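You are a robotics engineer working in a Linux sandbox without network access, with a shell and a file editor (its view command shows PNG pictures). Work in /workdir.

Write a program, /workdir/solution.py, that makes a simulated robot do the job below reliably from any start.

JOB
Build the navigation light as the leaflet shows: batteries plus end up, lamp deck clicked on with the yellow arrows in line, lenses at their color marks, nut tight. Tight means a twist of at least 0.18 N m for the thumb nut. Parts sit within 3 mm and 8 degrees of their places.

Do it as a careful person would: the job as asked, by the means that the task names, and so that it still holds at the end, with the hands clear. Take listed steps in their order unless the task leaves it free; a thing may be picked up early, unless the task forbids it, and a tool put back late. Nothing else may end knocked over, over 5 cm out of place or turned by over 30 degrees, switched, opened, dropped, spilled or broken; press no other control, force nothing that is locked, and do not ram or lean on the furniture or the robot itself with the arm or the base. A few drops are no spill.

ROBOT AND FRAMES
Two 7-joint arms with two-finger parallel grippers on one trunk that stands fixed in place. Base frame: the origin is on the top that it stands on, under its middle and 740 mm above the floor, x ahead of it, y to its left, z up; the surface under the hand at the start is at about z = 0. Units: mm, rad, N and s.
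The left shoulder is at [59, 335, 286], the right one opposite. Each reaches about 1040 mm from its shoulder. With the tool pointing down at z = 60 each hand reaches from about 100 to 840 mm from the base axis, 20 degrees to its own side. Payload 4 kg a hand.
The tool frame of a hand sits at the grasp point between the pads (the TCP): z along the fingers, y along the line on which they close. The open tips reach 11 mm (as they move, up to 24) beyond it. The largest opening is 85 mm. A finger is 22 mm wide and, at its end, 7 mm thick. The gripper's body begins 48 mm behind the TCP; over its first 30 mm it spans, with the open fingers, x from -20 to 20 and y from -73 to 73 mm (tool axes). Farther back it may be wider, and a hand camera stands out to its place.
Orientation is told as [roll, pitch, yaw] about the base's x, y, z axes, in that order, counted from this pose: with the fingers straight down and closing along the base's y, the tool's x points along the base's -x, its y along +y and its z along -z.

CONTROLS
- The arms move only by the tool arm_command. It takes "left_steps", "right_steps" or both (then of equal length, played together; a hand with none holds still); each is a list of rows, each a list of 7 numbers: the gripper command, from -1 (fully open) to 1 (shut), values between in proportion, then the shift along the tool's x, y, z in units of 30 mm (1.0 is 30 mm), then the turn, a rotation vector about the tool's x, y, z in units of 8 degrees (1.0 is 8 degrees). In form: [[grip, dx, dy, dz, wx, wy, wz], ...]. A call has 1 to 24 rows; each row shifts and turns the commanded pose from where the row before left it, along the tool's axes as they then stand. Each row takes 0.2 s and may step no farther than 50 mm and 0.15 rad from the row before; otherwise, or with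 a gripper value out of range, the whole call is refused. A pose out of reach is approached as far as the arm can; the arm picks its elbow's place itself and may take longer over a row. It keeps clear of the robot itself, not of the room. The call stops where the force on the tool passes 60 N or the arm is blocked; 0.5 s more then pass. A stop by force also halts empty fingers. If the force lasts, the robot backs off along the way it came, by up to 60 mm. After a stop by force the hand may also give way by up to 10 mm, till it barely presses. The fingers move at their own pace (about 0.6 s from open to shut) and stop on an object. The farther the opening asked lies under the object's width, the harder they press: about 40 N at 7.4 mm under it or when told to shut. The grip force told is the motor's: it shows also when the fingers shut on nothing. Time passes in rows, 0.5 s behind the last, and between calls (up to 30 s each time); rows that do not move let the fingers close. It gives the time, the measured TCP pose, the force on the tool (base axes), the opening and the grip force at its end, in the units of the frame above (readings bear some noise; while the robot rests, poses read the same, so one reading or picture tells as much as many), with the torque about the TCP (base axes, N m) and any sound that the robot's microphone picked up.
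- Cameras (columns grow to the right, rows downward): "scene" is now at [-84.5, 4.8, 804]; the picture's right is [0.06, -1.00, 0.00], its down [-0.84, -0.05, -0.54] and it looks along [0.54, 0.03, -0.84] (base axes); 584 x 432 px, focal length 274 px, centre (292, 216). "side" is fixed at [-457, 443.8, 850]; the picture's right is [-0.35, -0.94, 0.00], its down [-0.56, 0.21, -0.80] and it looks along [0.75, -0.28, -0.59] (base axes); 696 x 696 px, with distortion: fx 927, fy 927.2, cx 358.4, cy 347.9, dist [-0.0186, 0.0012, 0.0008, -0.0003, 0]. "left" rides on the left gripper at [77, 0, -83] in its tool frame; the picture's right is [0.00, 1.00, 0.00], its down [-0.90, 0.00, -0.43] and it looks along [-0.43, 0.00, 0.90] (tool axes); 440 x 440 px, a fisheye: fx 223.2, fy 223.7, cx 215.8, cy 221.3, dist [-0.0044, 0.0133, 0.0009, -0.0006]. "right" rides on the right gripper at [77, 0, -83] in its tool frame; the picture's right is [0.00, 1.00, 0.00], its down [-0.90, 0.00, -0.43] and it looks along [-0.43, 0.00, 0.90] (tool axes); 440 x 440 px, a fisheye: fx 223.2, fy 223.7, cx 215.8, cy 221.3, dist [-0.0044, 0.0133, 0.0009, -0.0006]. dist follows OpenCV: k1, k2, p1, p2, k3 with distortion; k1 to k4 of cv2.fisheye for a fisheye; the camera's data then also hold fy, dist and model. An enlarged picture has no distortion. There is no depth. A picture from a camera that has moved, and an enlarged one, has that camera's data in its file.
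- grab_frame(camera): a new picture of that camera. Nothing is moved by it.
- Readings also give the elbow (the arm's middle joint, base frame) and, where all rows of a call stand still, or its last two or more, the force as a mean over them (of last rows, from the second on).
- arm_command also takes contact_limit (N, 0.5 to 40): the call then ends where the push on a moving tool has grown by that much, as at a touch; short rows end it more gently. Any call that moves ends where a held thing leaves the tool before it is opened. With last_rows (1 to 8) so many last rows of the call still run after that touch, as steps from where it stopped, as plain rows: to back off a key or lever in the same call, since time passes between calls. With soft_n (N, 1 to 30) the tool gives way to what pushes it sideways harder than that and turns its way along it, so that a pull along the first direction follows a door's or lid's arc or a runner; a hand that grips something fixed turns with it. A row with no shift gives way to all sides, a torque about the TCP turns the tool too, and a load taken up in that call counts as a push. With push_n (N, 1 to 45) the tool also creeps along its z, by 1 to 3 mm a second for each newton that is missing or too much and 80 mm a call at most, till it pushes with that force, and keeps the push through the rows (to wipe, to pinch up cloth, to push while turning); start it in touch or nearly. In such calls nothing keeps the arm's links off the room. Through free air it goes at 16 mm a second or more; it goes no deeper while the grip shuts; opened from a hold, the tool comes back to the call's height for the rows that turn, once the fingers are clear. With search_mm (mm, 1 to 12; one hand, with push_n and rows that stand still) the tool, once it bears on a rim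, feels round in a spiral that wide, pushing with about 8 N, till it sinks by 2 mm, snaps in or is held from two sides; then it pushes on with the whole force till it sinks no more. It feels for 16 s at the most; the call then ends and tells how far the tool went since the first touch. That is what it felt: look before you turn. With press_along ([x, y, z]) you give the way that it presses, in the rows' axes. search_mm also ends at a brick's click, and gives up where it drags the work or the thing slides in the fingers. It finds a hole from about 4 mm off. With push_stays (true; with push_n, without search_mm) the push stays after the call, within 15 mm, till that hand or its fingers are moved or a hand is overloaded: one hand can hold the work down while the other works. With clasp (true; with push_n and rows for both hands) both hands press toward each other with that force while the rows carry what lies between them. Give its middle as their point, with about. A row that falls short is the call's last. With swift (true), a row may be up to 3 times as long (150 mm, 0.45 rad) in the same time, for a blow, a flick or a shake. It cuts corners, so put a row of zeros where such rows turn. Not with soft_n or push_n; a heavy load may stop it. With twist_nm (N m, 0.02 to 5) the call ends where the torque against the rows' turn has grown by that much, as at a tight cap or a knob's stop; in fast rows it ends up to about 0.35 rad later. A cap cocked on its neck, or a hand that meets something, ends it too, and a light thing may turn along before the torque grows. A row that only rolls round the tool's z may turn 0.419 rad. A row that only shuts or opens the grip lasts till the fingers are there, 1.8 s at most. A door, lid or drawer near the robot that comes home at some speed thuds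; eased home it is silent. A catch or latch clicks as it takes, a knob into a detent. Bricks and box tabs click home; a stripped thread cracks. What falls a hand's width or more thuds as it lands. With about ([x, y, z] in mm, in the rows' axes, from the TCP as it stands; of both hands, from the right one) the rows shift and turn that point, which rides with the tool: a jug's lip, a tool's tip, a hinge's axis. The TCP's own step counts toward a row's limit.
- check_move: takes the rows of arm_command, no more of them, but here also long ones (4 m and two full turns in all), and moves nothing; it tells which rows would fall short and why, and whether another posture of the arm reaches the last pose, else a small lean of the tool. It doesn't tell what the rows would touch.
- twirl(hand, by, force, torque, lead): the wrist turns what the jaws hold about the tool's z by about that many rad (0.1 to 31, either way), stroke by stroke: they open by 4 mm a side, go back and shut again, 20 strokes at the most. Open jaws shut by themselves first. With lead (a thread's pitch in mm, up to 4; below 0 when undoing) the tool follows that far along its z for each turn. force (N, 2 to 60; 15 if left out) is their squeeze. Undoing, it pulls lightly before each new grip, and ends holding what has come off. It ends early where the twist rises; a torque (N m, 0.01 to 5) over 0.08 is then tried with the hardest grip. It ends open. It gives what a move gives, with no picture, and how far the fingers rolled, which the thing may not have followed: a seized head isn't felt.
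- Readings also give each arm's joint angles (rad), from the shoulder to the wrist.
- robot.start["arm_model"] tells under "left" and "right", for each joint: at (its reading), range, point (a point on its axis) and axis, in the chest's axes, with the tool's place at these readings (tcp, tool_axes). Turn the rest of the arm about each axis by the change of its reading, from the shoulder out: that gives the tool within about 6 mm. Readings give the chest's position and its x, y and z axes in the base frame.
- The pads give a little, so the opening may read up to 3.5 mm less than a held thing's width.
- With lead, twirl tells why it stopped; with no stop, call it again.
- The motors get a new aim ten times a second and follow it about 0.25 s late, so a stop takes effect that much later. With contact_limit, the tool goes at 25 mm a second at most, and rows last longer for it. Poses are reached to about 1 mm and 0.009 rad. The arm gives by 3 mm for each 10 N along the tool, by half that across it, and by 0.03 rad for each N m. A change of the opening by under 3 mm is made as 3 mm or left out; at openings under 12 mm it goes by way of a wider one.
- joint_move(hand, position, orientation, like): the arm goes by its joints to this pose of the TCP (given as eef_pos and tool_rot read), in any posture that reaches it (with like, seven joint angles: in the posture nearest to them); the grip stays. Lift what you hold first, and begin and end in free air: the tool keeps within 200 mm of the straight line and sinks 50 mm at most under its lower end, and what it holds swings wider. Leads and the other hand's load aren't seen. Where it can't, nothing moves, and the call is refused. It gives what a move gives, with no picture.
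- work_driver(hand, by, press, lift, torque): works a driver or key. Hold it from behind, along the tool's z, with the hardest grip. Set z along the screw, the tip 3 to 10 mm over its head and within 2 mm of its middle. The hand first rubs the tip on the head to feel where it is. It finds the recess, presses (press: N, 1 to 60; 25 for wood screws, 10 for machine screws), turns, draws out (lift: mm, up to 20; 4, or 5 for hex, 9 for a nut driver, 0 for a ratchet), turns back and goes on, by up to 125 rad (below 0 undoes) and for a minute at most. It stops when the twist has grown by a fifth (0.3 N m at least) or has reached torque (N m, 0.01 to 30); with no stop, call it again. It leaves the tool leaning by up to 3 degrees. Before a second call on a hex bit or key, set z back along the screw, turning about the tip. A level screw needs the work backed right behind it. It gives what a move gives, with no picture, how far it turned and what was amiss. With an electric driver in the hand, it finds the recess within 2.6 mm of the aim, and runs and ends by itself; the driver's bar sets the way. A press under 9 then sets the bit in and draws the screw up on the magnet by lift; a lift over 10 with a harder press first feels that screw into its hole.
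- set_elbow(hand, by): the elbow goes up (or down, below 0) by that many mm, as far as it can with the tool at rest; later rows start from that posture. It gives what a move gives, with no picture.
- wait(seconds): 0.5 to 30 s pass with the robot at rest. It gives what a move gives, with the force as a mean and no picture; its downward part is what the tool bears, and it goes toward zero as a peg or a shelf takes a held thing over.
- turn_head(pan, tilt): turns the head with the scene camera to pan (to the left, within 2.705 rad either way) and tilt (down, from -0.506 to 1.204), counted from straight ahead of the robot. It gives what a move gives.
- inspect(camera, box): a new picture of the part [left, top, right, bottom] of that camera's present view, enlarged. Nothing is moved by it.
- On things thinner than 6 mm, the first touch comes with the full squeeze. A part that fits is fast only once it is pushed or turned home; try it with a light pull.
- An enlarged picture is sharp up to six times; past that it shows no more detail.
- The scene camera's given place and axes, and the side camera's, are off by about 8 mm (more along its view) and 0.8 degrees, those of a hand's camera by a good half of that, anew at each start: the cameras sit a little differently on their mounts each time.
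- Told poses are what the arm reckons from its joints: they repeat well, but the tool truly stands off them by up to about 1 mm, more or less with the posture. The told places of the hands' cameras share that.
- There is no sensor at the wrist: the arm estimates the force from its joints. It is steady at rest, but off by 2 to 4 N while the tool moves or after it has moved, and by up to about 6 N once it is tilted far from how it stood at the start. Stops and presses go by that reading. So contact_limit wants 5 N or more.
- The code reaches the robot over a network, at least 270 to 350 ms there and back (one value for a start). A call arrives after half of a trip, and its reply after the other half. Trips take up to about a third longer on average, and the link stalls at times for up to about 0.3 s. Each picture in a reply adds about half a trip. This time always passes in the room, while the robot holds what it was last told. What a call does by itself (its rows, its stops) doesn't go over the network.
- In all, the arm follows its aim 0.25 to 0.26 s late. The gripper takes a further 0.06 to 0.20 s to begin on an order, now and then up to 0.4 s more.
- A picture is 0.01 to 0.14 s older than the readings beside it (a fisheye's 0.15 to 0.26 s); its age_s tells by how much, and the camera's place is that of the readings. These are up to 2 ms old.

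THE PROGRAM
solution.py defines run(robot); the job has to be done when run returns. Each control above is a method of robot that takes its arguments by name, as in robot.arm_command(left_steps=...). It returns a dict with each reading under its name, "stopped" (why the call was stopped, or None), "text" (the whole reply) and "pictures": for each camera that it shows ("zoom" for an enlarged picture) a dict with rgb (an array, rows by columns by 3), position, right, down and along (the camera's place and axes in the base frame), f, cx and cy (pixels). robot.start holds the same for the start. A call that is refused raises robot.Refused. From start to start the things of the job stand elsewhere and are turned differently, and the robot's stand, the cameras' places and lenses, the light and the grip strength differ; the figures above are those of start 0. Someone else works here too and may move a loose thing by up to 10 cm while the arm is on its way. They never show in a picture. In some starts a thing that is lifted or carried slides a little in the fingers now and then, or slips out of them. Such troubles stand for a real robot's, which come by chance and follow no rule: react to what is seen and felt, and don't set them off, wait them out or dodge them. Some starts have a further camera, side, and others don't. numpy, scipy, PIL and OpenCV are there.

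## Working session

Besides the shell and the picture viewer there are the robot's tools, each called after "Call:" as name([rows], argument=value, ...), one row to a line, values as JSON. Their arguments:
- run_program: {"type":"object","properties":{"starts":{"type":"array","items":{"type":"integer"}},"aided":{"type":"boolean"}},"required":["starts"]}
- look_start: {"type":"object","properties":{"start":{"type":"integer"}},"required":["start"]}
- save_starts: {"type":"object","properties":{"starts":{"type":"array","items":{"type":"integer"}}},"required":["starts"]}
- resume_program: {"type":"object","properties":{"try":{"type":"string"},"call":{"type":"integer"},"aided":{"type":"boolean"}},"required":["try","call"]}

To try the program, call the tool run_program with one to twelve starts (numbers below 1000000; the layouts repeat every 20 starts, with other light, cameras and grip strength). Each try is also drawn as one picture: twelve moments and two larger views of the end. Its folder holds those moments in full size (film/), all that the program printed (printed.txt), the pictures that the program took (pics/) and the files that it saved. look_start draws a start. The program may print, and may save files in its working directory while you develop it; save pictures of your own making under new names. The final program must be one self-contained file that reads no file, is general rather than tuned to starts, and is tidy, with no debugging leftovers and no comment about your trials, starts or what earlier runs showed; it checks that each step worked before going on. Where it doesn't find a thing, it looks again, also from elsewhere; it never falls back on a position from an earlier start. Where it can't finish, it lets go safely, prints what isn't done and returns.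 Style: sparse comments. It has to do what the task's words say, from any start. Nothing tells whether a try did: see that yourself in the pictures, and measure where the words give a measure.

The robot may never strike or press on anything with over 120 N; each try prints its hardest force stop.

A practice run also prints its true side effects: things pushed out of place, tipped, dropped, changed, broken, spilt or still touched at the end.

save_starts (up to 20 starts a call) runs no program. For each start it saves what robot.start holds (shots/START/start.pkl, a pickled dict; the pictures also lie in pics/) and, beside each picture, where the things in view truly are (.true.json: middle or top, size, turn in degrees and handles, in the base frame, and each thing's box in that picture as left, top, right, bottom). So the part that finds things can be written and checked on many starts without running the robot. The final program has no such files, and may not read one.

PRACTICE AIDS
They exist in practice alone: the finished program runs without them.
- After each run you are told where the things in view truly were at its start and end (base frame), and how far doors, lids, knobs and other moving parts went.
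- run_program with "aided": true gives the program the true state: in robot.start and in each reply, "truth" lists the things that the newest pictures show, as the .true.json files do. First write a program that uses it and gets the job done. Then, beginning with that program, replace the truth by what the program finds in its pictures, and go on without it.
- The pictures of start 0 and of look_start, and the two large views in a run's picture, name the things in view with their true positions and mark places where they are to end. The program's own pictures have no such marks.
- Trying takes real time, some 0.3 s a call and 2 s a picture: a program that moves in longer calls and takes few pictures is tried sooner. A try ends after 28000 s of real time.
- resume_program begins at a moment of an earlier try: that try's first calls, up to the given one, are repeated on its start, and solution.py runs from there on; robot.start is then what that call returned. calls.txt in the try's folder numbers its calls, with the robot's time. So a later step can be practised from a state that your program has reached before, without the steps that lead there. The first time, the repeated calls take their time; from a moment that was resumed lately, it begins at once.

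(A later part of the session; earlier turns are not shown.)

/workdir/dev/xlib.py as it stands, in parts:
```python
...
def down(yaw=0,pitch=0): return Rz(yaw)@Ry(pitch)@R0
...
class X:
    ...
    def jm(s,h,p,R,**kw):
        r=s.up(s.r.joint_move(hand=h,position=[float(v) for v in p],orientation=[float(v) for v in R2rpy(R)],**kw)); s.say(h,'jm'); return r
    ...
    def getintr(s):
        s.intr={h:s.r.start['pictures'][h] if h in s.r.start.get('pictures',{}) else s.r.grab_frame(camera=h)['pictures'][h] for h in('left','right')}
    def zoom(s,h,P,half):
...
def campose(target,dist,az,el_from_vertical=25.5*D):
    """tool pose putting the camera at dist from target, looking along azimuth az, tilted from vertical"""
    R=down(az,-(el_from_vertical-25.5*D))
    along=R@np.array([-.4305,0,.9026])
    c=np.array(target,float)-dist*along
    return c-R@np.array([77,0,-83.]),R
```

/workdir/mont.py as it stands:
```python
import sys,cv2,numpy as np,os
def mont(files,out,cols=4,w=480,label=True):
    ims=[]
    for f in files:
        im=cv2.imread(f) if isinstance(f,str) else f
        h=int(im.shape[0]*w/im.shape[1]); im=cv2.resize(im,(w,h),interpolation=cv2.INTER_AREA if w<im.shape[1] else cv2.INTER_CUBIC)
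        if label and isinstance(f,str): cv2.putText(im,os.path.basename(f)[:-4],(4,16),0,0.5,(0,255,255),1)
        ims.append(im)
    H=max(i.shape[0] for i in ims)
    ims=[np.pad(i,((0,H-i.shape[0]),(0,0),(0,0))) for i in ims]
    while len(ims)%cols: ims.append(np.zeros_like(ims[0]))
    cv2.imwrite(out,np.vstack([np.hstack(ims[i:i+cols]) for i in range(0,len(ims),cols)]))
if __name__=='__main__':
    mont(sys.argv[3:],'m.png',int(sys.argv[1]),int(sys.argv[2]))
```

View /workdir/m.png

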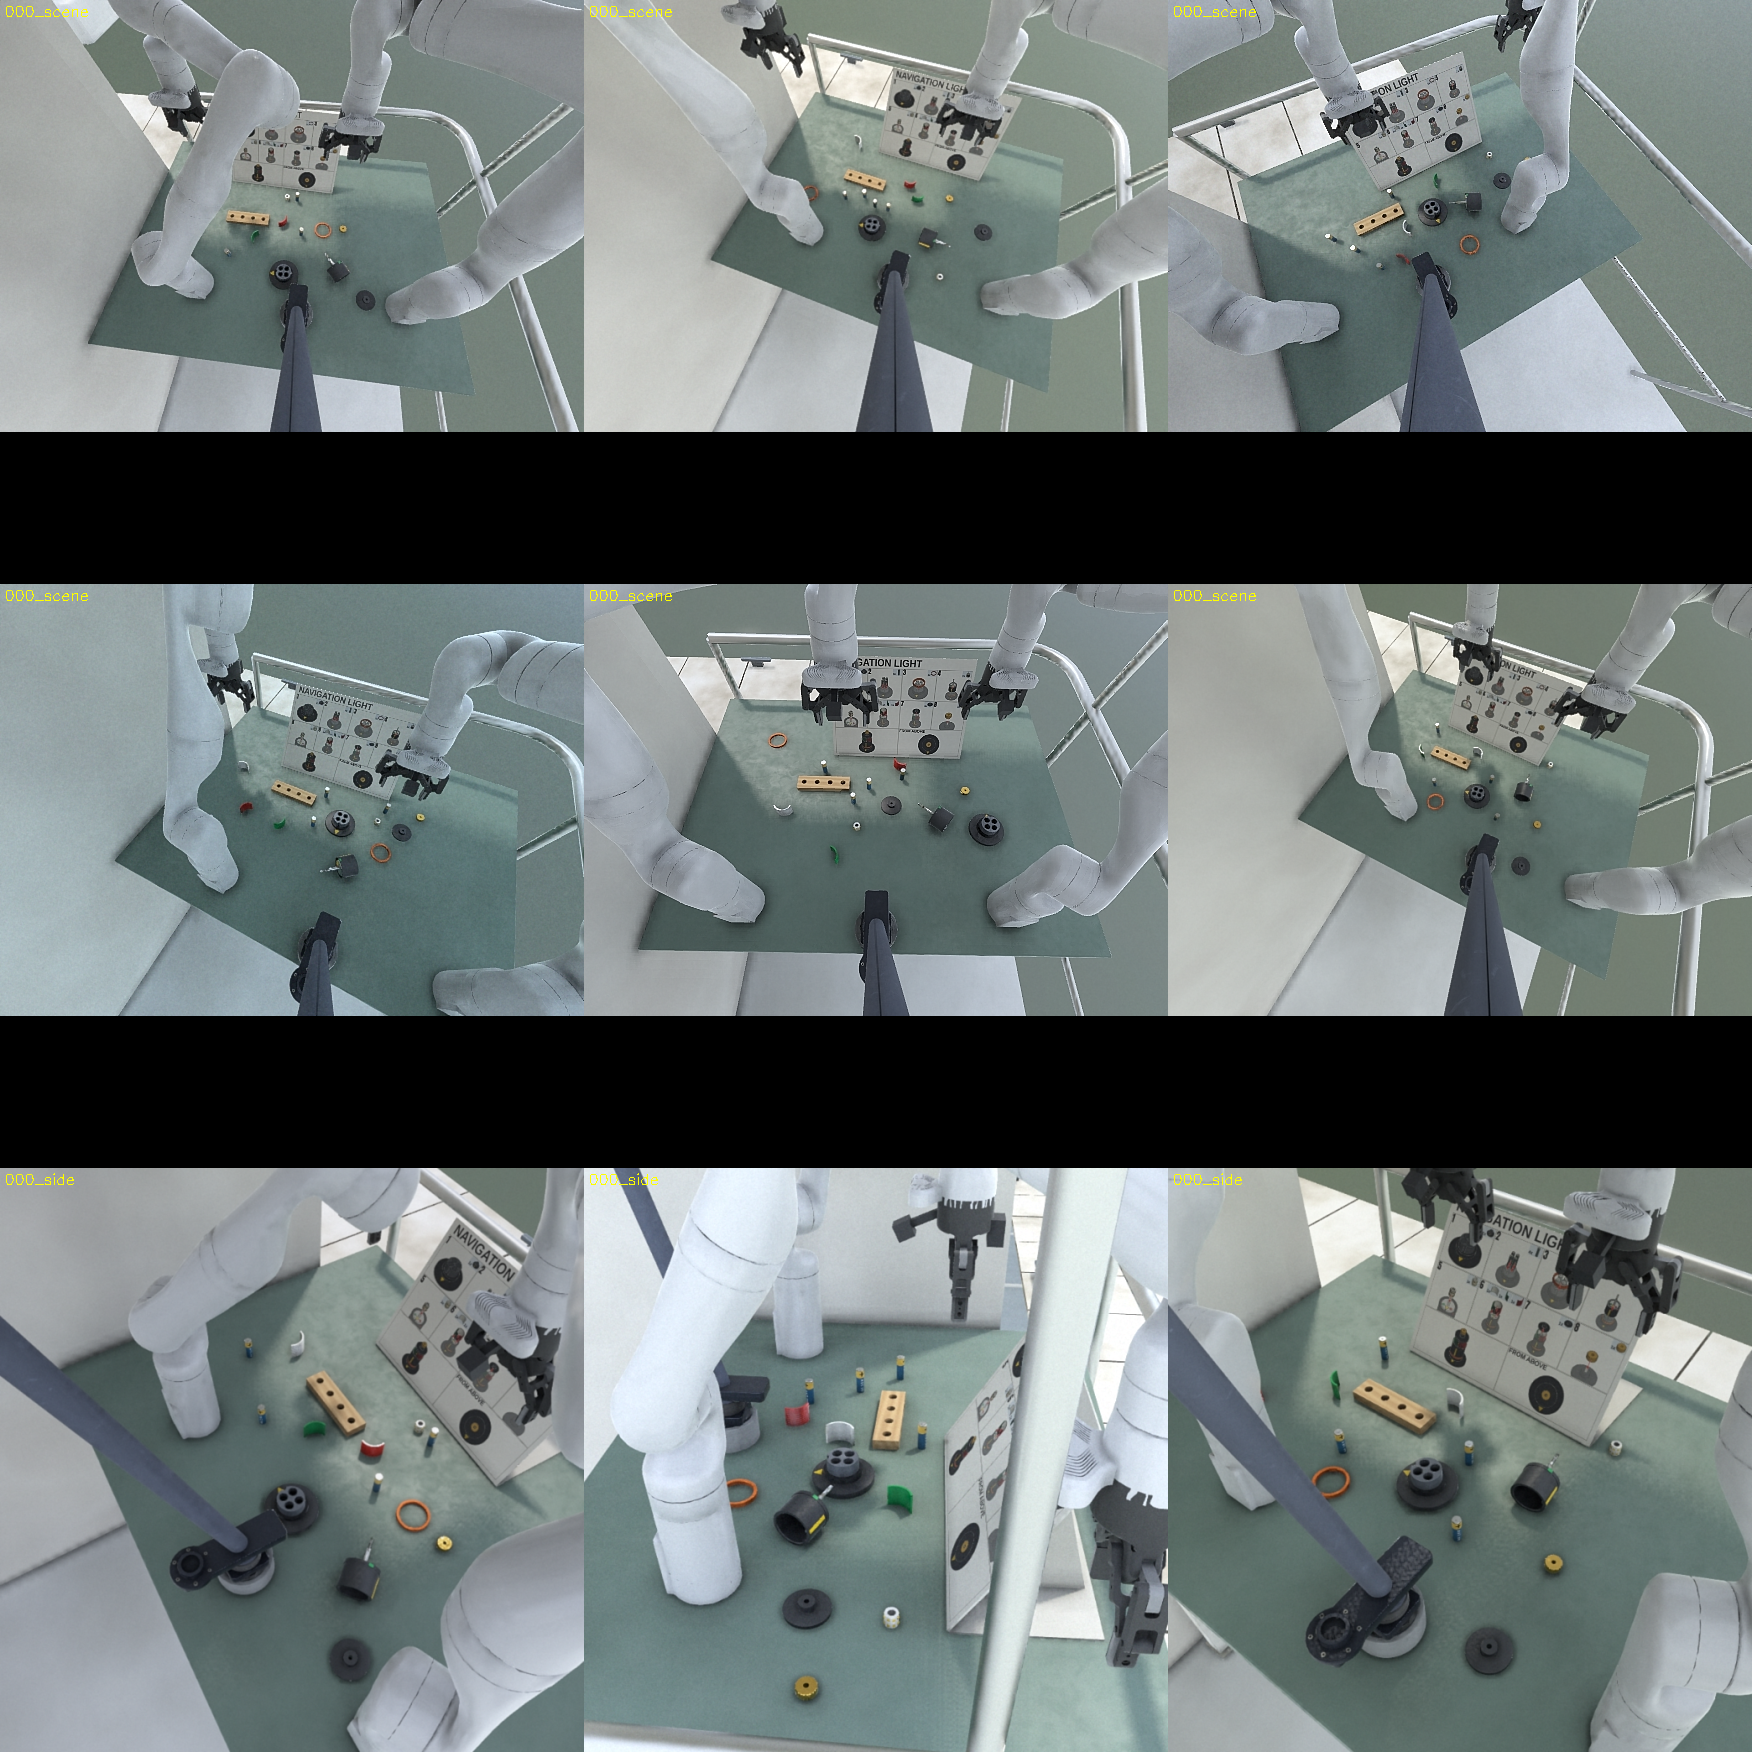

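```bash
cd /workdir; python3 -c "
import pickle,numpy as np
for s in range(20):
    d=pickle.load(open(f'shots/{s}/start.pkl','rb'))
    print(s,d['left_joint angles'],d['left_elbow'],d['right_joint angles'],d['right_elbow'],d['chest position'],d['arm_model']['left']['point'][0], [round(d['pictures'][h]['f']) for h in ('left','right')], d['pictures']['left']['position']-d['left_eef_pos'])
"
cat > dev/kin.py <<'EOF'
import numpy as np,pickle
from scipy.spatial.transform import Rotation as Rot
def fk(m,q):
    R=np.eye(3);t=np.zeros(3);P=[];A=[]
    for i in range(7):
        p=R@np.array(m['point'][i])+t;a=R@np.array(m['axis'][i]);a/=np.linalg.norm(a)
        P.append(p);A.append(a)
        Ri=Rot.from_rotvec(a*(q[i]-m['at'][i])).as_matrix()
        R=Ri@R;t=Ri@(t-p)+p
    return np.array(P),np.array(A),R@np.array(m['tcp'])+t,R@np.array(m['tool_axes']).T
if __name__=='__main__':
  np.set_printoptions(precision=2,suppress=True)
  for s in (0,5):
    d=pickle.load(open(f'shots/{s}/start.pkl','rb'))
    for h in('left','right'):
        P,A,p,R=fk(d['arm_model'][h],np.zeros(7));print(h,np.hstack([P,A]),p,R,sep='\n')
EOF
python3 dev/kin.py
```

```text
0 [-0.176, 0.283, -0.677, 1.747, 0.192, 1.176, 2.587] [171.1, 356.9, 691.0] [-0.138, 0.318, -0.78, 1.48, 0.227, 1.433, 2.492] [185.0, -354.9, 687.0] [-0.0, 0.1, 285.7] [60.0, 330.0, -128.3] [223, 223] [-78.2   0.6  82.8]
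1 [-2.238, -0.771, -1.286, 1.651, -0.74, 1.709, -2.21] [235.9, 90.0, 583.0] [0.429, 0.218, -0.307, 1.536, 0.066, 1.398, 2.398] [143.0, -298.0, 697.0] [0.2, 0.1, 286.0] [60.0, 330.0, -128.3] [223, 223] [-76.9   1.3  83.3]
2 [-0.346, 0.501, -0.88, 1.543, 0.396, 1.286, 2.553] [243.9, 404.0, 657.0] [-0.065, 0.353, -0.733, 1.501, 0.239, 1.377, 2.457] [201.0, -345.9, 682.0] [0.0, -0.1, 285.9] [60.0, 330.0, -128.3] [223, 223] [-77.7  -1.   83.4]
3 [-0.077, 0.108, 0.372, 1.597, -0.038, 1.442, -2.688] [108.1, 339.1, 704.1] [0.661, 0.291, -0.099, 1.529, 0.03, 1.325, 2.379] [158.0, -261.2, 688.9] [0.0, 0.2, 285.8] [60.0, 330.0, -128.3] [223, 223] [-77.8   1.   83.3]
4 [-0.316, 0.101, -0.59, 1.782, 0.059, 1.274, 2.854] [95.1, 348.0, 704.9] [0.002, 0.38, -0.639, 1.623, 0.239, 1.216, 2.452] [213.1, -335.9, 677.9] [-0.2, -0.0, 285.9] [60.0, 330.0, -128.3] [223, 223] [-77.6   0.4  82.1]
5 [0.791, 0.414, -0.063, 1.436, 0.026, 1.293, 2.285] [183.1, 213.8, 670.9] [-0.119, 0.534, 0.586, 1.401, -0.297, 1.293, -2.419] [275.0, -362.1, 645.9] [0.0, -0.1, 285.8] [60.0, 330.0, -128.3] [223, 223] [-76.2  -1.1  83.2]
6 [0.745, 0.377, -0.066, 1.531, 0.026, 1.234, 2.328] [177.0, 229.0, 677.0] [0.529, 0.557, 0.998, 1.517, -0.475, 1.328, -2.627] [260.0, -222.9, 639.9] [-0.0, 0.1, 285.7] [60.0, 330.0, -128.3] [223, 223] [-76.7  -0.8  83. ]
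7 [-0.08, 0.286, -0.667, 1.496, 0.176, 1.421, 2.552] [174.1, 346.1, 691.0] [-0.548, 0.543, -1.215, 1.452, 0.508, 1.491, 2.482] [235.9, -448.9, 649.1] [0.1, 0.1, 285.8] [60.0, 330.0, -128.3] [223, 223] [-75.1   0.3  83.3]
8 [0.574, 0.717, -0.072, 0.693, 0.049, 1.733, 2.52] [294.8, 184.0, 602.8] [0.195, 0.211, 0.766, 1.752, -0.155, 1.237, -2.532] [152.0, -319.0, 696.0] [-0.0, 0.1, 285.8] [60.0, 330.0, -128.3] [223, 223] [-77.2   1.1  83.1]
9 [0.12, 0.456, 0.791, 1.527, -0.332, 1.297, -2.431] [248.9, 315.1, 662.2] [0.641, 0.314, -0.134, 1.576, 0.044, 1.253, 2.358] [167.1, -256.9, 686.0] [0.1, 0.0, 286.0] [60.0, 330.0, -128.3] [223, 223] [-78.4   0.4  82.9]
10 [0.454, 0.565, 0.948, 1.384, -0.456, 1.419, -2.656] [270.1, 236.0, 637.9] [0.166, 0.405, -0.539, 1.457, 0.209, 1.337, 2.424] [221.1, -309.9, 674.0] [0.0, -0.1, 285.7] [60.0, 330.0, -128.3] [223, 223] [-77.3  -1.   83. ]
11 [-0.133, 0.396, -0.49, 1.574, 0.195, 1.218, 2.745] [218.1, 356.9, 675.1] [0.052, 0.382, -0.634, 1.491, 0.229, 1.342, 2.438] [214.2, -327.9, 678.2] [-0.1, -0.1, 285.8] [60.0, 330.0, -128.3] [223, 223] [-77.5   0.7  83.1]
12 [0.387, 0.229, -0.375, 1.515, 0.084, 1.414, 2.375] [149.0, 300.1, 695.8] [-0.599, 0.635, -1.271, 1.618, 0.62, 1.356, 2.384] [257.1, -476.0, 627.9] [0.1, 0.1, 285.9] [60.0, 330.0, -128.3] [223, 223] [-75.6  -0.2  83.2]
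13 [0.337, 0.452, -0.384, 1.421, 0.171, 1.3, 2.41] [233.0, 274.9, 665.0] [0.476, 0.302, 1.077, 1.639, -0.272, 1.365, -2.505] [180.0, -278.2, 685.8] [0.1, 0.1, 285.9] [60.0, 330.0, -128.3] [223, 223] [-77.4  -1.   83. ]
14 [-0.304, 0.387, -0.695, 1.543, 0.255, 1.302, 2.717] [206.0, 383.1, 677.1] [0.461, 0.229, -0.283, 1.541, 0.065, 1.382, 2.393] [146.1, -294.0, 696.1] [-0.0, -0.1, 285.7] [60.0, 330.0, -128.3] [223, 223] [-75.6  -1.   82.8]
15 [-0.147, 0.534, -0.74, 1.447, 0.365, 1.302, 2.522] [267.1, 368.1, 650.2] [-0.042, 0.344, -0.703, 1.475, 0.222, 1.405, 2.471] [196.9, -342.9, 683.1] [-0.1, 0.0, 285.7] [60.0, 330.0, -128.3] [223, 223] [-75.8   0.   83.1]
16 [0.087, 0.335, -0.569, 1.381, 0.18, 1.477, 2.494] [195.1, 324.2, 683.9] [-0.44, 0.485, -1.011, 1.466, 0.412, 1.415, 2.559] [229.1, -418.9, 661.1] [-0.1, -0.0, 285.8] [60.0, 330.0, -128.3] [223, 223] [-76.    1.3  83. ]
17 [0.017, 0.335, -0.613, 1.517, 0.195, 1.351, 2.496] [194.9, 334.0, 684.1] [-0.712, 0.557, -1.372, 1.503, 0.546, 1.524, 2.487] [217.1, -479.9, 646.0] [0.0, 0.0, 285.9] [60.0, 330.0, -128.3] [223, 223] [-75.7   0.   83. ]
18 [0.316, 0.468, -0.405, 1.475, 0.19, 1.237, 2.398] [239.9, 277.1, 662.9] [0.534, 0.581, 1.011, 1.518, -0.501, 1.319, -2.615] [267.0, -217.0, 634.9] [0.0, 0.0, 285.9] [60.0, 330.0, -128.3] [223, 223] [-75.7  -0.4  83.2]
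19 [0.389, 0.195, -0.335, 1.518, 0.065, 1.438, 2.417] [135.9, 305.0, 698.9] [-0.536, 0.661, -1.323, 1.508, 0.642, 1.47, 2.342] [273.0, -468.9, 622.1] [0.1, 0.1, 285.8] [60.0, 330.0, -128.3] [223, 223] [-75.7  -0.5  83.3]
left
[[  60.    330.   -128.3     0.      0.     -1.  ]
 [  60.04  335.38    0.     -0.      1.      0.  ]
 [  60.05  341.79  210.36    0.      0.      1.  ]
 [  60.03  335.37  420.8    -0.      1.      0.  ]
 [  60.04  328.95  629.27    0.     -0.      1.  ]
 [  60.12  328.81  735.14   -0.      1.      0.  ]
 [  60.05  328.67  902.64    0.      0.      1.  ]]
[  60.04  328.74 1044.64]
[[-1.  0.  0.]
 [-0. -1.  0.]
 [ 0. -0.  1.]]
right
[[  60.   -330.   -128.3     0.      0.      1.  ]
 [  60.03 -335.35    0.     -0.      1.      0.  ]
 [  60.   -341.7   210.42   -0.     -0.     -1.  ]
 [  59.98 -335.39  420.75   -0.      1.     -0.  ]
 [  59.98 -329.01  629.15   -0.      0.     -1.  ]
 [  59.89 -328.78  735.11   -0.      1.      0.  ]
 [  59.89 -328.71  902.61    0.      0.     -1.  ]]
[  59.82 -328.75 1044.61]
[[-1. -0. -0.]
 [ 0. -1. -0.]
 [-0. -0.  1.]]
left
[[  60.    330.   -128.3     0.      0.     -1.  ]
 [  59.97  335.37    0.      0.      1.      0.  ]
 [  59.95  341.73  210.39    0.      0.      1.  ]
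 [  60.02  335.42  420.76   -0.      1.     -0.  ]
 [  60.05  328.99  629.15    0.     -0.      1.  ]
 [  60.05  328.83  735.1    -0.      1.      0.  ]
 [  60.05  328.67  902.5     0.      0.      1.  ]]
[  60.03  328.66 1044.6 ]
[[-1.  0.  0.]
 [-0. -1.  0.]
 [ 0.  0.  1.]]
right
[[  60.   -330.   -128.3     0.      0.      1.  ]
 [  60.03 -335.33   -0.      0.      1.      0.  ]
 [  60.03 -341.73  210.4    -0.     -0.     -1.  ]
 [  60.01 -335.46  420.75    0.      1.     -0.  ]
 [  59.98 -329.06  629.18   -0.     -0.     -1.  ]
 [  60.05 -328.87  735.1    -0.      1.     -0.  ]
 [  60.02 -328.64  902.5    -0.     -0.     -1.  ]]
[  60.03 -328.56 1044.6 ]
[[-1. -0.  0.]
 [ 0. -1.  0.]
 [ 0.  0.  1.]]
```

```bash
cd /workdir; cat >> dev/xlib.py <<'EOF'
def fk(m,q):
    R=np.eye(3);t=np.zeros(3);P=[];A=[]
    for i in range(7):
        p=R@np.array(m['point'][i])+t;a=R@np.array(m['axis'][i]);a/=np.linalg.norm(a)
        P.append(p);A.append(a)
        Ri=Rot.from_rotvec(a*(q[i]-m['at'][i])).as_matrix()
        R=Ri@R;t=Ri@(t-p)+p
    o=np.array([0,0,285.8])
    return np.array(P)+o,np.array(A),R@np.array(m['tcp'])+t+o,R@np.array(m['tool_axes']).T
def ik(m,h,p,R,q3=0.):
    az=np.arctan2(p[1]-m['point'][0][1],p[0]-60)
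    q=np.array([-az if h=='left' else az,.4,q3,1.6,0,1.1,0.])
    for it in range(80):
        P,A,t,Rt=fk(m,q)
        e=np.r_[(p-t)/300,Rot.from_matrix(R@Rt.T).as_rotvec()]
        if np.linalg.norm(e)<1e-4: break
        J=np.vstack([np.cross(A,t-P).T/300,A.T]);J[:,2]=0
        dq=J.T@np.linalg.solve(J@J.T+1e-3*np.eye(6),e); q+=dq*min(1,.4/np.abs(dq).max())
    return (q+np.pi)%(2*np.pi)-np.pi
def _jq(s,h,p,R,q3=0.):
    q=ik(MODEL[h],h,np.array(p,float),R,q3)
    try: r=s.jm(h,p,R,like=[float(v) for v in q])
    except s.r.Refused as e: print('REFUSED',e,np.round(q,2)); return None
    print('   want',np.round(q,2),'got',r[h+'_joint angles']); return r
X.jq=_jq
EOF
python3 - <<'EOF'
import pickle
d=pickle.load(open('shots/0/start.pkl','rb'))
open('dev/xlib.py','a').write('MODEL='+repr(d['arm_model'])+'\n')
EOF
cat > dev/x2.py <<'EOF'
def run(robot):
    x=X(robot); x.getintr()
    t0=time.time()
    x.jq('right',[330,-420,330],down(-90*D))
    h='left'
    b=np.array([284,115,44.])
    for az,el,dist in ((-20,25,170),(-110,25,170),(-200,25,170),(-290,25,170),(-290,45,200),(-200,5,250),(-110,45,220),(-20,10,280),(-60,25,350)):
        p,R=campose(b,dist,az*D,el*D)
        if x.jq(h,p,R): 
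            x.zoom(h,b-[0,0,15],max(37,int(223*70/dist)))
    print(time.time()-t0)
    x.jq('left',[330,420,330],down(-90*D))
    h='right'
    for az,el,dist in ((-20,25,170),(-110,25,170),(-200,25,170),(-290,25,170),(-290,45,200),(-200,5,250),(-110,45,220),(-20,10,280),(-60,25,350)):
        p,R=campose(b,dist,az*D,el*D)
        if x.jq(h,p,R): 
            x.zoom(h,b-[0,0,15],max(37,int(223*70/dist)))
    print(time.time()-t0)
EOF
cat dev/xlib.py dev/x2.py > solution.py
```

```text
(no output)
```

Call:
run_program(starts=[2], aided=true)

```text
start 2: the program ran to its end; ended at 132 s after 38 calls; force stops 0; side effects: none; picture: runs/004_start2/film.png
truly, at the start (base frame, mm): light base middle [284.0, 115.0, 22.0], turned -40.0 degrees; battery middle [271.0, 216.0, 25.0], turned -79.0 degrees; battery middle [543.0, 392.0, 25.0], turned -130.0 degrees; battery middle [360.0, -2.0, 25.0], turned -171.0 degrees; battery middle [255.0, -87.0, 25.0], turned 13.0 degrees; seal ring middle [444.0, -13.0, 4.0], turned 73.0 degrees; lamp ring middle [296.0, -11.0, 10.0], turned -86.0 degrees; lens segment middle [496.0, 74.0, 18.0], turned 127.0 degrees; lens segment middle [530.0, 224.0, 18.0], turned 38.0 degrees; lens segment middle [490.0, 291.0, 18.0], turned -69.0 degrees; lid middle [285.0, -175.0, 8.0], turned 19.0 degrees; lamp deck middle [167.0, -182.0, 32.0], turned -36.0 degrees; thumb nut middle [426.0, -258.0, 8.0], turned -48.0 degrees; cell block middle [420.0, 168.0, 9.0], turned -90.0 degrees; navigation light leaflet middle [651.0, -92.0, 133.0], turned -92.0 degrees
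truly, at the end (base frame, mm): light base middle [284.0, 115.0, 22.0], turned -40.0 degrees; battery middle [271.0, 216.0, 25.0], turned -79.0 degrees; battery middle [543.0, 392.0, 25.0], turned -130.0 degrees; battery middle [360.0, -2.0, 25.0], turned -171.0 degrees; battery middle [255.0, -87.0, 25.0], turned 13.0 degrees; seal ring middle [444.0, -13.0, 4.0], turned 73.0 degrees; lamp ring middle [296.0, -11.0, 10.0], turned -86.0 degrees; lens segment middle [496.0, 74.0, 18.0], turned 127.0 degrees; lens segment middle [530.0, 224.0, 18.0], turned 38.0 degrees; lens segment middle [490.0, 291.0, 18.0], turned -69.0 degrees; lid middle [285.0, -175.0, 8.0], turned 19.0 degrees; lamp deck middle [167.0, -182.0, 32.0], turned -36.0 degrees; thumb nut middle [426.0, -258.0, 8.0], turned -48.0 degrees; cell block middle [420.0, 168.0, 9.0], turned -90.0 degrees
644, 0.305, -0.033, 1.838, -0.082, 1.255, 2.848]
[77.7] l jm: p[248.3, 176.8, 277.4] r[-0.002, 0.008, -1.051] F[-0.2, 3.1, 0.1] T[-0.28, -0.15, 0.13] w85.3 gf0.0  
   want [ 0.68 -0.11  0.    2.06  0.    1.2  -2.78] got [0.681, -0.11, 0.0, 2.063, 0.002, 1.199, -2.772]
50.9087769985199
[83.5] l jm: p[330.4, 420.4, 329.5] r[-0.003, -0.002, -1.565] F[-0.2, -1.4, 0.2] T[0.25, -0.37, -0.08] w85.3 gf0.1  
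   want [-0.33 -0.05  0.    1.84 -0.    1.36 -1.24] got [-0.295, -0.051, 0.031, 1.836, 0.0, 1.36, -1.25]
[88.1] r jm: p[287.5, 113.5, 114.0] r[-0.002, 0.011, -0.354] F[0.0, -0.5, -0.9] T[-0.05, -0.05, 0.3] w85.3 gf0.1  
   want [ 1.09  0.65  0.    1.6  -0.01  0.89  1.71] got [1.094, 0.649, 0.01, 1.599, -0.021, 0.895, 1.714]
[94.2] r jm: p[282.8, 110.9, 114.5] r[-0.002, 0.009, -1.916] F[0.7, 0.1, 0.2] T[-0.18, 0.18, 0.2] w85.3 gf0.0  
   want [ 1.1   0.63  0.    1.63 -0.    0.87  0.12] got [1.093, 0.635, -0.01, 1.627, 0.003, 0.871, 0.122]
[100.2] r jm: p[280.1, 117.0, 114.3] r[0.002, 0.005, 2.791] F[1.1, -1.0, 0.1] T[-0.01, 0.4, 0.17] w85.3 gf0.0  
   want [ 1.12  0.65  0.    1.61  0.01  0.89 -1.47] got [1.131, 0.648, 0.026, 1.604, -0.012, 0.892, -1.454]
[106.1] r jm: p[285.2, 118.8, 114.2] r[-0.002, 0.007, 1.225] F[-0.2, -0.7, 0.0] T[0.01, 0.04, 0.08] w85.3 gf0.1  
   want [ 1.1   0.66  0.    1.58  0.    0.91 -3.02] got [1.126, 0.658, 0.035, 1.581, -0.024, 0.911, -3.0]
[109.3] r jm: p[269.6, 75.8, 133.5] r[-0.002, -0.341, 1.226] F[0.2, -0.3, 0.5] T[-0.04, 0.0, 0.09] w85.3 gf0.0  
   want [ 1.05  0.4   0.    2.09 -0.18  0.33 -2.82] got [1.068, 0.396, 0.019, 2.087, -0.199, 0.328, -2.789]
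[113.3] r jm: p[263.7, 122.8, 188.4] r[0.0, 0.356, 2.796] F[0.5, -0.6, 0.2] T[-0.04, 0.03, 0.03] w85.3 gf0.0  
   want [ 1.36  0.58  0.    1.53  0.4   1.12 -1.9 ] got [1.365, 0.576, 0.005, 1.529, 0.391, 1.117, -1.894]
[120.4] r jm: p[303.4, 166.8, 146.9] r[0.004, -0.34, -1.925] F[-0.1, -0.5, 1.1] T[0.02, 0.01, 0.24] w85.3 gf0.0  
   want [1.13 0.99 0.   0.83 0.03 1.66 0.09] got [1.122, 0.991, -0.026, 0.833, 0.051, 1.66, 0.073]
[127.2] r jm: p[287.1, 114.2, 219.1] r[-0.002, 0.271, -0.351] F[0.6, 0.1, -0.6] T[-0.13, 0.13, 0.02] w85.3 gf0.0  
   want [ 0.94  0.57  0.    1.41 -0.27  1.26  1.95] got [0.892, 0.572, -0.077, 1.401, -0.23, 1.251, 1.916]
[131.8] r jm: p[248.6, 177.1, 277.6] r[0.0, 0.012, -1.045] F[0.7, -0.3, -0.1] T[-0.08, 0.15, 0.05] w85.3 gf0.0  
   want [ 1.21  0.58  0.    1.16 -0.01  1.4   0.89] got [1.201, 0.576, -0.012, 1.161, -0.002, 1.398, 0.885]
94.54927921295166
```

```bash
cd /workdir; d=$(ls -d runs/* | tail -1); cat $d/printed.txt | cut -c1-220; python3 mont.py 6 320 $d/pics/*zoom.png
```

```text
[2.8] r jm: p[329.7, -420.1, 330.1] r[0.005, 0.003, -1.574] F[1.0, 0.6, -1.0] T[-0.48, 0.25, 0.18] w85.3 gf0.1  
   want [-0.33 -0.05  0.    1.84 -0.    1.36  1.9 ] got [-0.419, -0.056, -0.082, 1.838, -0.009, 1.354, 1.906]
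[6.6] l jm: p[287.7, 112.9, 114.2] r[0.004, 0.012, -0.346] F[0.0, -0.1, 1.6] T[0.39, -0.27, 0.07] w85.3 gf0.0  
   want [ 0.75  0.34  0.    2.2  -0.01  0.61  2.74] got [0.763, 0.34, 0.009, 2.199, -0.007, 0.616, 2.738]
[21.7] l jm: p[282.6, 111.3, 114.2] r[0.0, 0.005, -1.922] F[-0.9, -0.4, 1.1] T[-0.12, -0.24, -0.06] w85.3 gf0.0  
   want [ 0.78  0.33  0.    2.21  0.01  0.6  -2.01] got [0.808, 0.33, 0.038, 2.217, -0.014, 0.599, -1.981]
[27.6] l jm: p[279.8, 116.8, 114.0] r[-0.003, 0.006, 2.798] F[-1.4, -0.1, -0.2] T[0.15, -0.53, -0.05] w85.3 gf0.0  
   want [ 0.77  0.31  0.    2.24  0.01  0.58 -0.43] got [0.74, 0.318, -0.04, 2.238, 0.031, 0.581, -0.459]
[33.8] l jm: p[285.5, 119.3, 114.3] r[-0.004, 0.005, 1.223] F[-2.5, -0.1, 1.3] T[0.36, -0.53, -0.07] w85.3 gf0.1  
   want [ 0.74  0.32  0.    2.23 -0.01  0.59  1.19] got [0.74, 0.321, -0.003, 2.232, -0.005, 0.585, 1.18]
[37.0] l jm: p[269.7, 76.3, 132.6] r[-0.003, -0.337, 1.225] F[-1.5, 1.4, 0.9] T[-0.18, -0.1, -0.05] w85.3 gf0.0  
   want [1.11 0.46 0.   1.97 0.3  0.97 0.61] got [1.1, 0.457, -0.009, 1.976, 0.302, 0.965, 0.606]
[43.1] l jm: p[264.5, 121.9, 188.3] r[0.0, 0.36, 2.796] F[1.4, 0.2, -0.3] T[0.23, 0.04, -0.04] w85.3 gf0.1  
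   want [ 1.03 -0.04  0.    2.42  0.46  0.52 -1.05] got [1.075, -0.042, 0.047, 2.424, 0.464, 0.522, -1.058]
[47.4] l jm: p[303.2, 166.9, 147.4] r[0.004, -0.344, -1.918] F[-2.7, 0.9, 0.9] T[-0.05, -0.63, 0.13] w85.3 gf0.0  
   want [ 0.23  0.25  0.    2.27 -0.52  0.73 -1.04] got [0.23, 0.244, 0.007, 2.274, -0.525, 0.735, -1.033]
[60.0] l jm: p[287.3, 113.8, 218.8] r[-0.003, 0.269, -0.349] F[0.4, -0.4, 0.8] T[-0.01, -0.07, -0.36] w85.3 gf0.1  
   want [ 0.67  0.3   0.    1.84 -0.09  1.26  2.86] got [0.644, 0.305, -0.033, 1.838, -0.082, 1.255, 2.848]
[77.7] l jm: p[248.3, 176.8, 277.4] r[-0.002, 0.008, -1.051] F[-0.2, 3.1, 0.1] T[-0.28, -0.15, 0.13] w85.3 gf0.0  
   want [ 0.68 -0.11  0.    2.06  0.    1.2  -2.78] got [0.681, -0.11, 0.0, 2.063, 0.002, 1.199, -2.772]
50.9087769985199
[83.5] l jm: p[330.4, 420.4, 329.5] r[-0.003, -0.002, -1.565] F[-0.2, -1.4, 0.2] T[0.25, -0.37, -0.08] w85.3 gf0.1  
   want [-0.33 -0.05  0.    1.84 -0.    1.36 -1.24] got [-0.295, -0.051, 0.031, 1.836, 0.0, 1.36, -1.25]
[88.1] r jm: p[287.5, 113.5, 114.0] r[-0.002, 0.011, -0.354] F[0.0, -0.5, -0.9] T[-0.05, -0.05, 0.3] w85.3 gf0.1  
   want [ 1.09  0.65  0.    1.6  -0.01  0.89  1.71] got [1.094, 0.649, 0.01, 1.599, -0.021, 0.895, 1.714]
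[94.2] r jm: p[282.8, 110.9, 114.5] r[-0.002, 0.009, -1.916] F[0.7, 0.1, 0.2] T[-0.18, 0.18, 0.2] w85.3 gf0.0  
   want [ 1.1   0.63  0.    1.63 -0.    0.87  0.12] got [1.093, 0.635, -0.01, 1.627, 0.003, 0.871, 0.122]
[100.2] r jm: p[280.1, 117.0, 114.3] r[0.002, 0.005, 2.791] F[1.1, -1.0, 0.1] T[-0.01, 0.4, 0.17] w85.3 gf0.0  
   want [ 1.12  0.65  0.    1.61  0.01  0.89 -1.47] got [1.131, 0.648, 0.026, 1.604, -0.012, 0.892, -1.454]
[106.1] r jm: p[285.2, 118.8, 114.2] r[-0.002, 0.007, 1.225] F[-0.2, -0.7, 0.0] T[0.01, 0.04, 0.08] w85.3 gf0.1  
   want [ 1.1   0.66  0.    1.58  0.    0.91 -3.02] got [1.126, 0.658, 0.035, 1.581, -0.024, 0.911, -3.0]
[109.3] r jm: p[269.6, 75.8, 133.5] r[-0.002, -0.341, 1.226] F[0.2, -0.3, 0.5] T[-0.04, 0.0, 0.09] w85.3 gf0.0  
   want [ 1.05  0.4   0.    2.09 -0.18  0.33 -2.82] got [1.068, 0.396, 0.019, 2.087, -0.199, 0.328, -2.789]
[113.3] r jm: p[263.7, 122.8, 188.4] r[0.0, 0.356, 2.796] F[0.5, -0.6, 0.2] T[-0.04, 0.03, 0.03] w85.3 gf0.0  
   want [ 1.36  0.58  0.    1.53  0.4   1.12 -1.9 ] got [1.365, 0.576, 0.005, 1.529, 0.391, 1.117, -1.894]
[120.4] r jm: p[303.4, 166.8, 146.9] r[0.004, -0.34, -1.925] F[-0.1, -0.5, 1.1] T[0.02, 0.01, 0.24] w85.3 gf0.0  
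   want [1.13 0.99 0.   0.83 0.03 1.66 0.09] got [1.122, 0.991, -0.026, 0.833, 0.051, 1.66, 0.073]
[127.2] r jm: p[287.1, 114.2, 219.1] r[-0.002, 0.271, -0.351] F[0.6, 0.1, -0.6] T[-0.13, 0.13, 0.02] w85.3 gf0.0  
   want [ 0.94  0.57  0.    1.41 -0.27  1.26  1.95] got [0.892, 0.572, -0.077, 1.401, -0.23, 1.251, 1.916]
[131.8] r jm: p[248.6, 177.1, 277.6] r[0.0, 0.012, -1.045] F[0.7, -0.3, -0.1] T[-0.08, 0.15, 0.05] w85.3 gf0.0  
   want [ 1.21  0.58  0.    1.16 -0.01  1.4   0.89] got [1.201, 0.576, -0.012, 1.161, -0.002, 1.398, 0.885]
94.54927921295166
```

View /workdir/m.png

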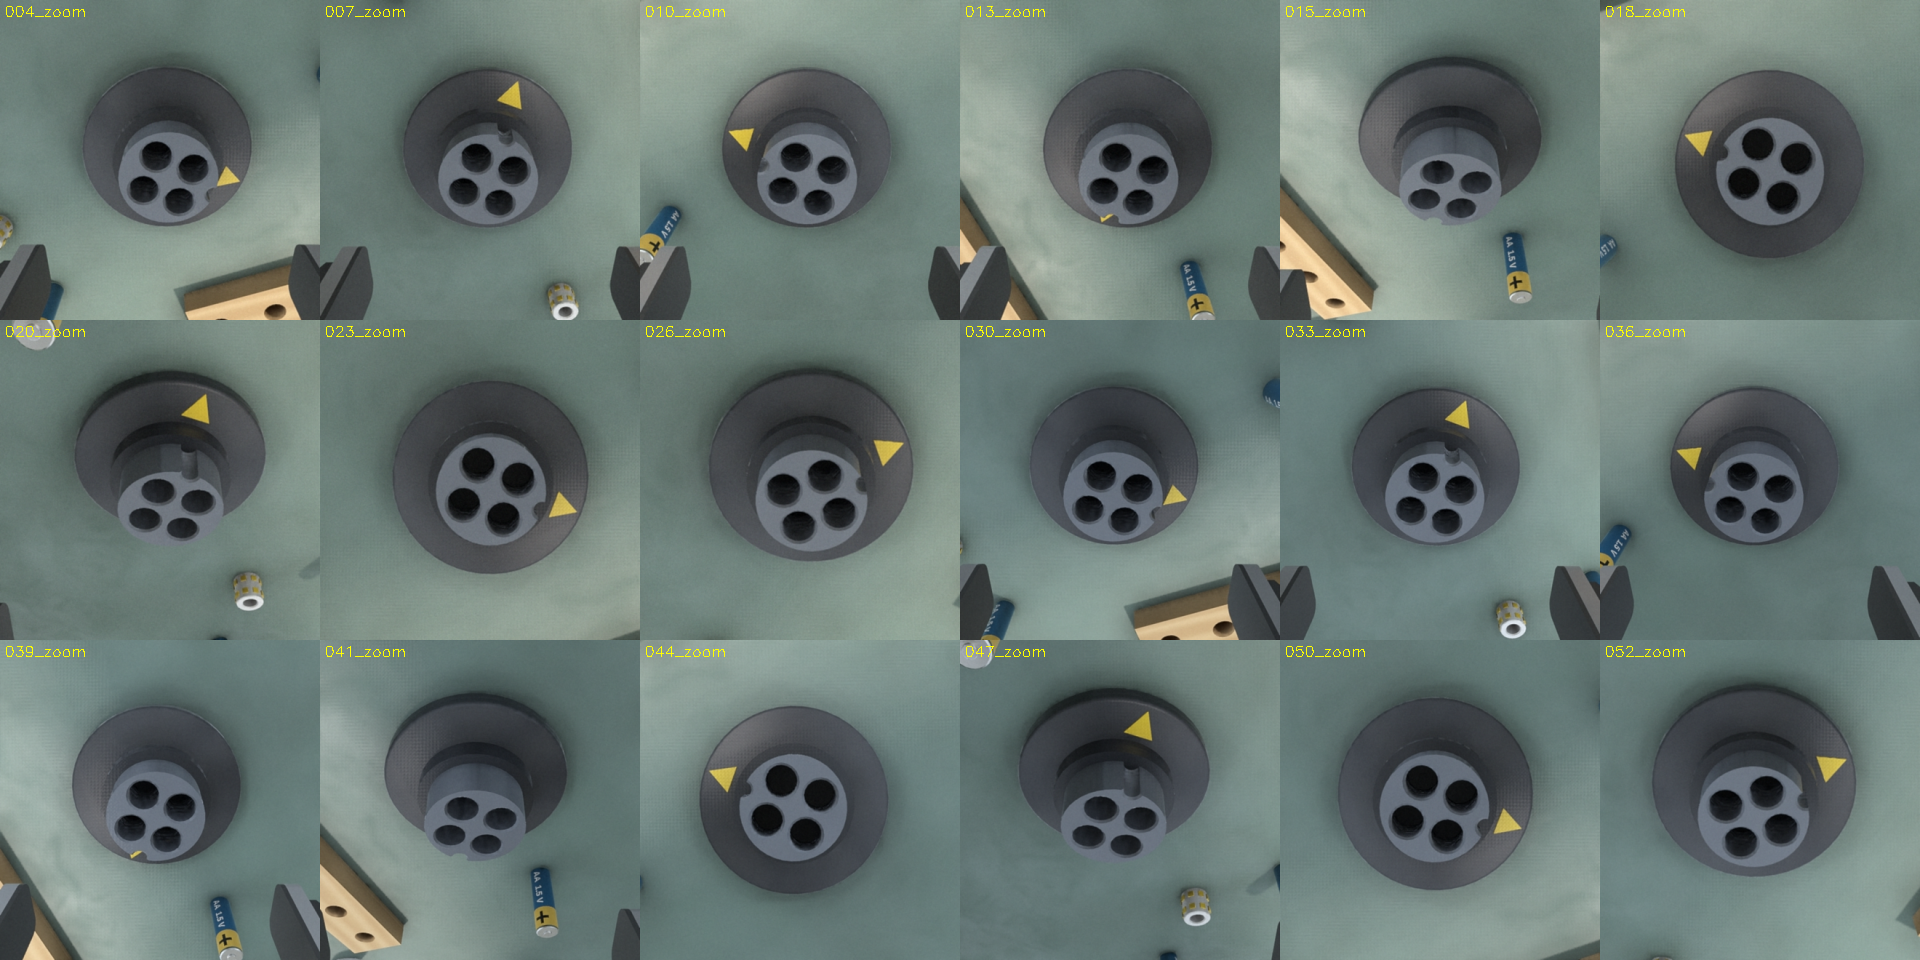

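```bash
cd /workdir; cat > dev/meas.py <<'EOF'
import numpy as np,cv2,json,glob
from scipy.spatial.transform import Rotation as Rot
from scipy.optimize import least_squares
np.set_printoptions(precision=2,suppress=True,linewidth=170)
def load(fn):
    c=json.load(open(fn[:-3]+'json')); c['img']=cv2.imread(fn)[...,::-1].astype(np.float32)
    c['R']=Rot.from_matrix(np.array([c['right'],c['down'],c['along']])).as_matrix(); c['pos']=np.array(c['position']); c['fn']=fn
    c['sm']=cv2.GaussianBlur(c['img'],(0,0),0.8)
    return c
def cam(c,m): return c['pos']+c['R'].T@m[:3], Rot.from_rotvec(m[3:]/1000).as_matrix()@c['R']
def pr(c,m,P):
    p,R=cam(c,m); q=(P-p)@R.T
    return q[:,:2]/q[:,2:]*c['f']+[c['cx']-.5,c['cy']-.5]
def circ(cen,r,n=48,a0=0,a1=2*np.pi):
    a=a0+(np.arange(n)+.5)/n*(a1-a0); u=np.c_[np.cos(a),np.sin(a),0*a]
    return np.array(cen)+r*u,np.c_[-u[:,1],u[:,0],0*a]
def edges(c,uv,nr,L):
    s=np.arange(-L-1,L+1.01,.5); tg=np.c_[-nr[:,1],nr[:,0]]
    pf=0
    for t in(-1.5,0,1.5):
        q=(uv+t*tg)[:,None]+s[None,:,None]*nr[:,None]
        pf=pf+cv2.remap(c['sm'],q[...,0].astype('f4'),q[...,1].astype('f4'),cv2.INTER_LINEAR,borderMode=cv2.BORDER_REPLICATE)/3
    g=np.linalg.norm(pf[:,2:]-pf[:,:-2],axis=2); s=s[1:-1]
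    k=np.argmax(g[:,1:-1]*np.exp(-.5*(s[1:-1]/L)**2),1)+1; i=np.arange(len(k))
    a,b,d=g[i,k-1],g[i,k],g[i,k+1]
    return s[k]+.25*np.clip((a-d)/np.minimum(a-2*b+d,-1e-3),-2,2),b
def bundle(views,x0,model,Ls=(14,8,5,3,2,2),prior=None):
    x=np.array(x0,float)
    for L in Ls:
        obs=[]
        for i,c in enumerate(views):
            m,P,T,w0=model(x,i,None); uv=pr(c,m,P); t=pr(c,m,P+.1*T)-uv; t/=np.linalg.norm(t,axis=1)[:,None]; nr=np.c_[t[:,1],-t[:,0]]
            d,g=edges(c,uv,nr,L); obs.append((uv+d[:,None]*nr,nr,np.clip(g/8,0,1)*w0))
        def res(x):
            r=[]
            for i,c in enumerate(views):
                m,P,T,_=model(x,i,None); r.append(((pr(c,m,P)-obs[i][0])*obs[i][1]).sum(1)*obs[i][2])
            if prior: r.append(prior(x))
            return np.concatenate(r)
        x=least_squares(res,x,loss='cauchy',f_scale=max(.4,L/6),max_nfev=8).x
    r=res(x); return x,np.median(np.abs(r[r!=0]))
def draw(c,m,P,s=2):
    im=cv2.resize(c['img'][...,::-1].astype('u1'),None,fx=s,fy=s,interpolation=cv2.INTER_CUBIC)
    for u in pr(c,m,P): cv2.circle(im,tuple(np.round(((u+.5)*s-.5)*8).astype(int)),8,(0,0,255),-1,cv2.LINE_AA,3)
    return im
EOF
cat > dev/m1.py <<'EOF'
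from meas import *
import sys; sys.path.insert(0,'/workdir'); import mont
V=[load(f) for f in sorted(glob.glob('/workdir/runs/004_start2/pics/*zoom.png'))]
def basepts(p,g,eye):
    Ps=[];Ts=[];W=[]
    a=p[3]
    P,T=circ([p[0],p[1],p[2]+44],g[0],64);Ps.append(P);Ts.append(T);W.append(np.ones(64))
    for k in range(4):
        b=a+np.pi/4+k*np.pi/2
        P,T=circ([p[0]+g[1]*np.cos(b),p[1]+g[1]*np.sin(b),p[2]+44],g[2],24);Ps.append(P);Ts.append(T)
        e=eye-P;W.append(((e[:,0]*T[:,1]-e[:,1]*T[:,0])>0.3*np.linalg.norm(e[:,:2],axis=1))*1.)
    P,T=circ([p[0],p[1],p[2]+g[4]],g[3],64);Ps.append(P);Ts.append(T);e=eye-P;s=(e[:,0]*T[:,1]-e[:,1]*T[:,0]);W.append((s<0)*1.)
    P,T=circ([p[0],p[1],p[2]],g[3],64);Ps.append(P);Ts.append(T);W.append((s>30)*1.)
    return np.vstack(Ps),np.vstack(Ts),np.concatenate(W)
for nm,vs in(('left',V[:9]),('right',V[9:])):
    def model(x,i,_):
        return (x[:6],)+basepts(x[6:10],x[10:15],vs[i]['pos'])
    x0=[0]*6+[284,115,0,50*np.pi/180,25,13.4,8.3,50,10]
    pri=lambda x:np.r_[(x[10:15]-x0[10:15])*wp,x[8]*3]
    wp=30; x,r=bundle(vs,x0,model,(25,20,14,10,6),pri)
    wp=.01; x,r=bundle(vs,x,model,(4,3,2,2),pri); print(nm,x,r,x[9]*180/np.pi)
    for i,c in enumerate(vs):
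        y,r=bundle([c],x[6:10],lambda y,j,_:(x[:6],)+basepts(y,x[10:15],c['pos']),(3,2,2)); print('   ',y-x[6:10],round(r,2))
    ims=[]
    for i in(0,4,5):
        m,P,T,w=model(x,i,0); ims.append(draw(vs[i],m,P[w>0]))
mont.mont(ims,'/workdir/m.png',3,660)
EOF
cd dev; time python3 m1.py
```

```text
left [ -2.79  -2.8   -2.89  -1.49   6.    -1.3  282.56 114.91  -0.13   0.87  25.01  13.77   7.77  49.65  10.  ] 0.3116062905974261 49.93559053813077
    [ 0.12  0.05 -0.08  0.  ] 0.11
    [-0.01 -0.1   0.07 -0.  ] 0.14
    [ 0.13 -0.18  0.18 -0.  ] 0.15
    [-0.22 -0.44  0.21 -0.  ] 0.17
    [ 0.18 -0.05  0.06  0.03] 0.23
    [-0.01  0.27  0.14  0.01] 0.18
    [-0.49 -0.63 -0.81 -0.01] 0.28
    [-0.06  0.04 -0.01  0.  ] 0.18
    [ 0.1  -0.05 -0.16  0.  ] 0.16
right [  2.78  -4.68  -3.86  11.82  -2.03   1.88 284.22 115.12   0.74   0.87  25.02  13.78   7.82  49.7   10.01] 0.27946977991281874 49.92346270753243
    [ 0.    0.06  0.26 -0.  ] 0.11
    [-0.13 -0.02 -0.09  0.  ] 0.16
    [ 0.54 -0.15  0.2   0.  ] 0.15
    [-0.02 -0.02  0.23 -0.  ] 0.16
    [ 0.01  0.46 -0.32  0.03] 0.28
    [ 0.04 -0.16  0.43 -0.01] 0.13
    [-0.29 -0.39 -0.55 -0.01] 0.3
    [ 0.01  0.03 -0.03 -0.  ] 0.17
    [ 0.08 -0.26 -0.47  0.  ] 0.14
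real	0m4.973s
user	0m8.835s
sys	0m0.156s
```

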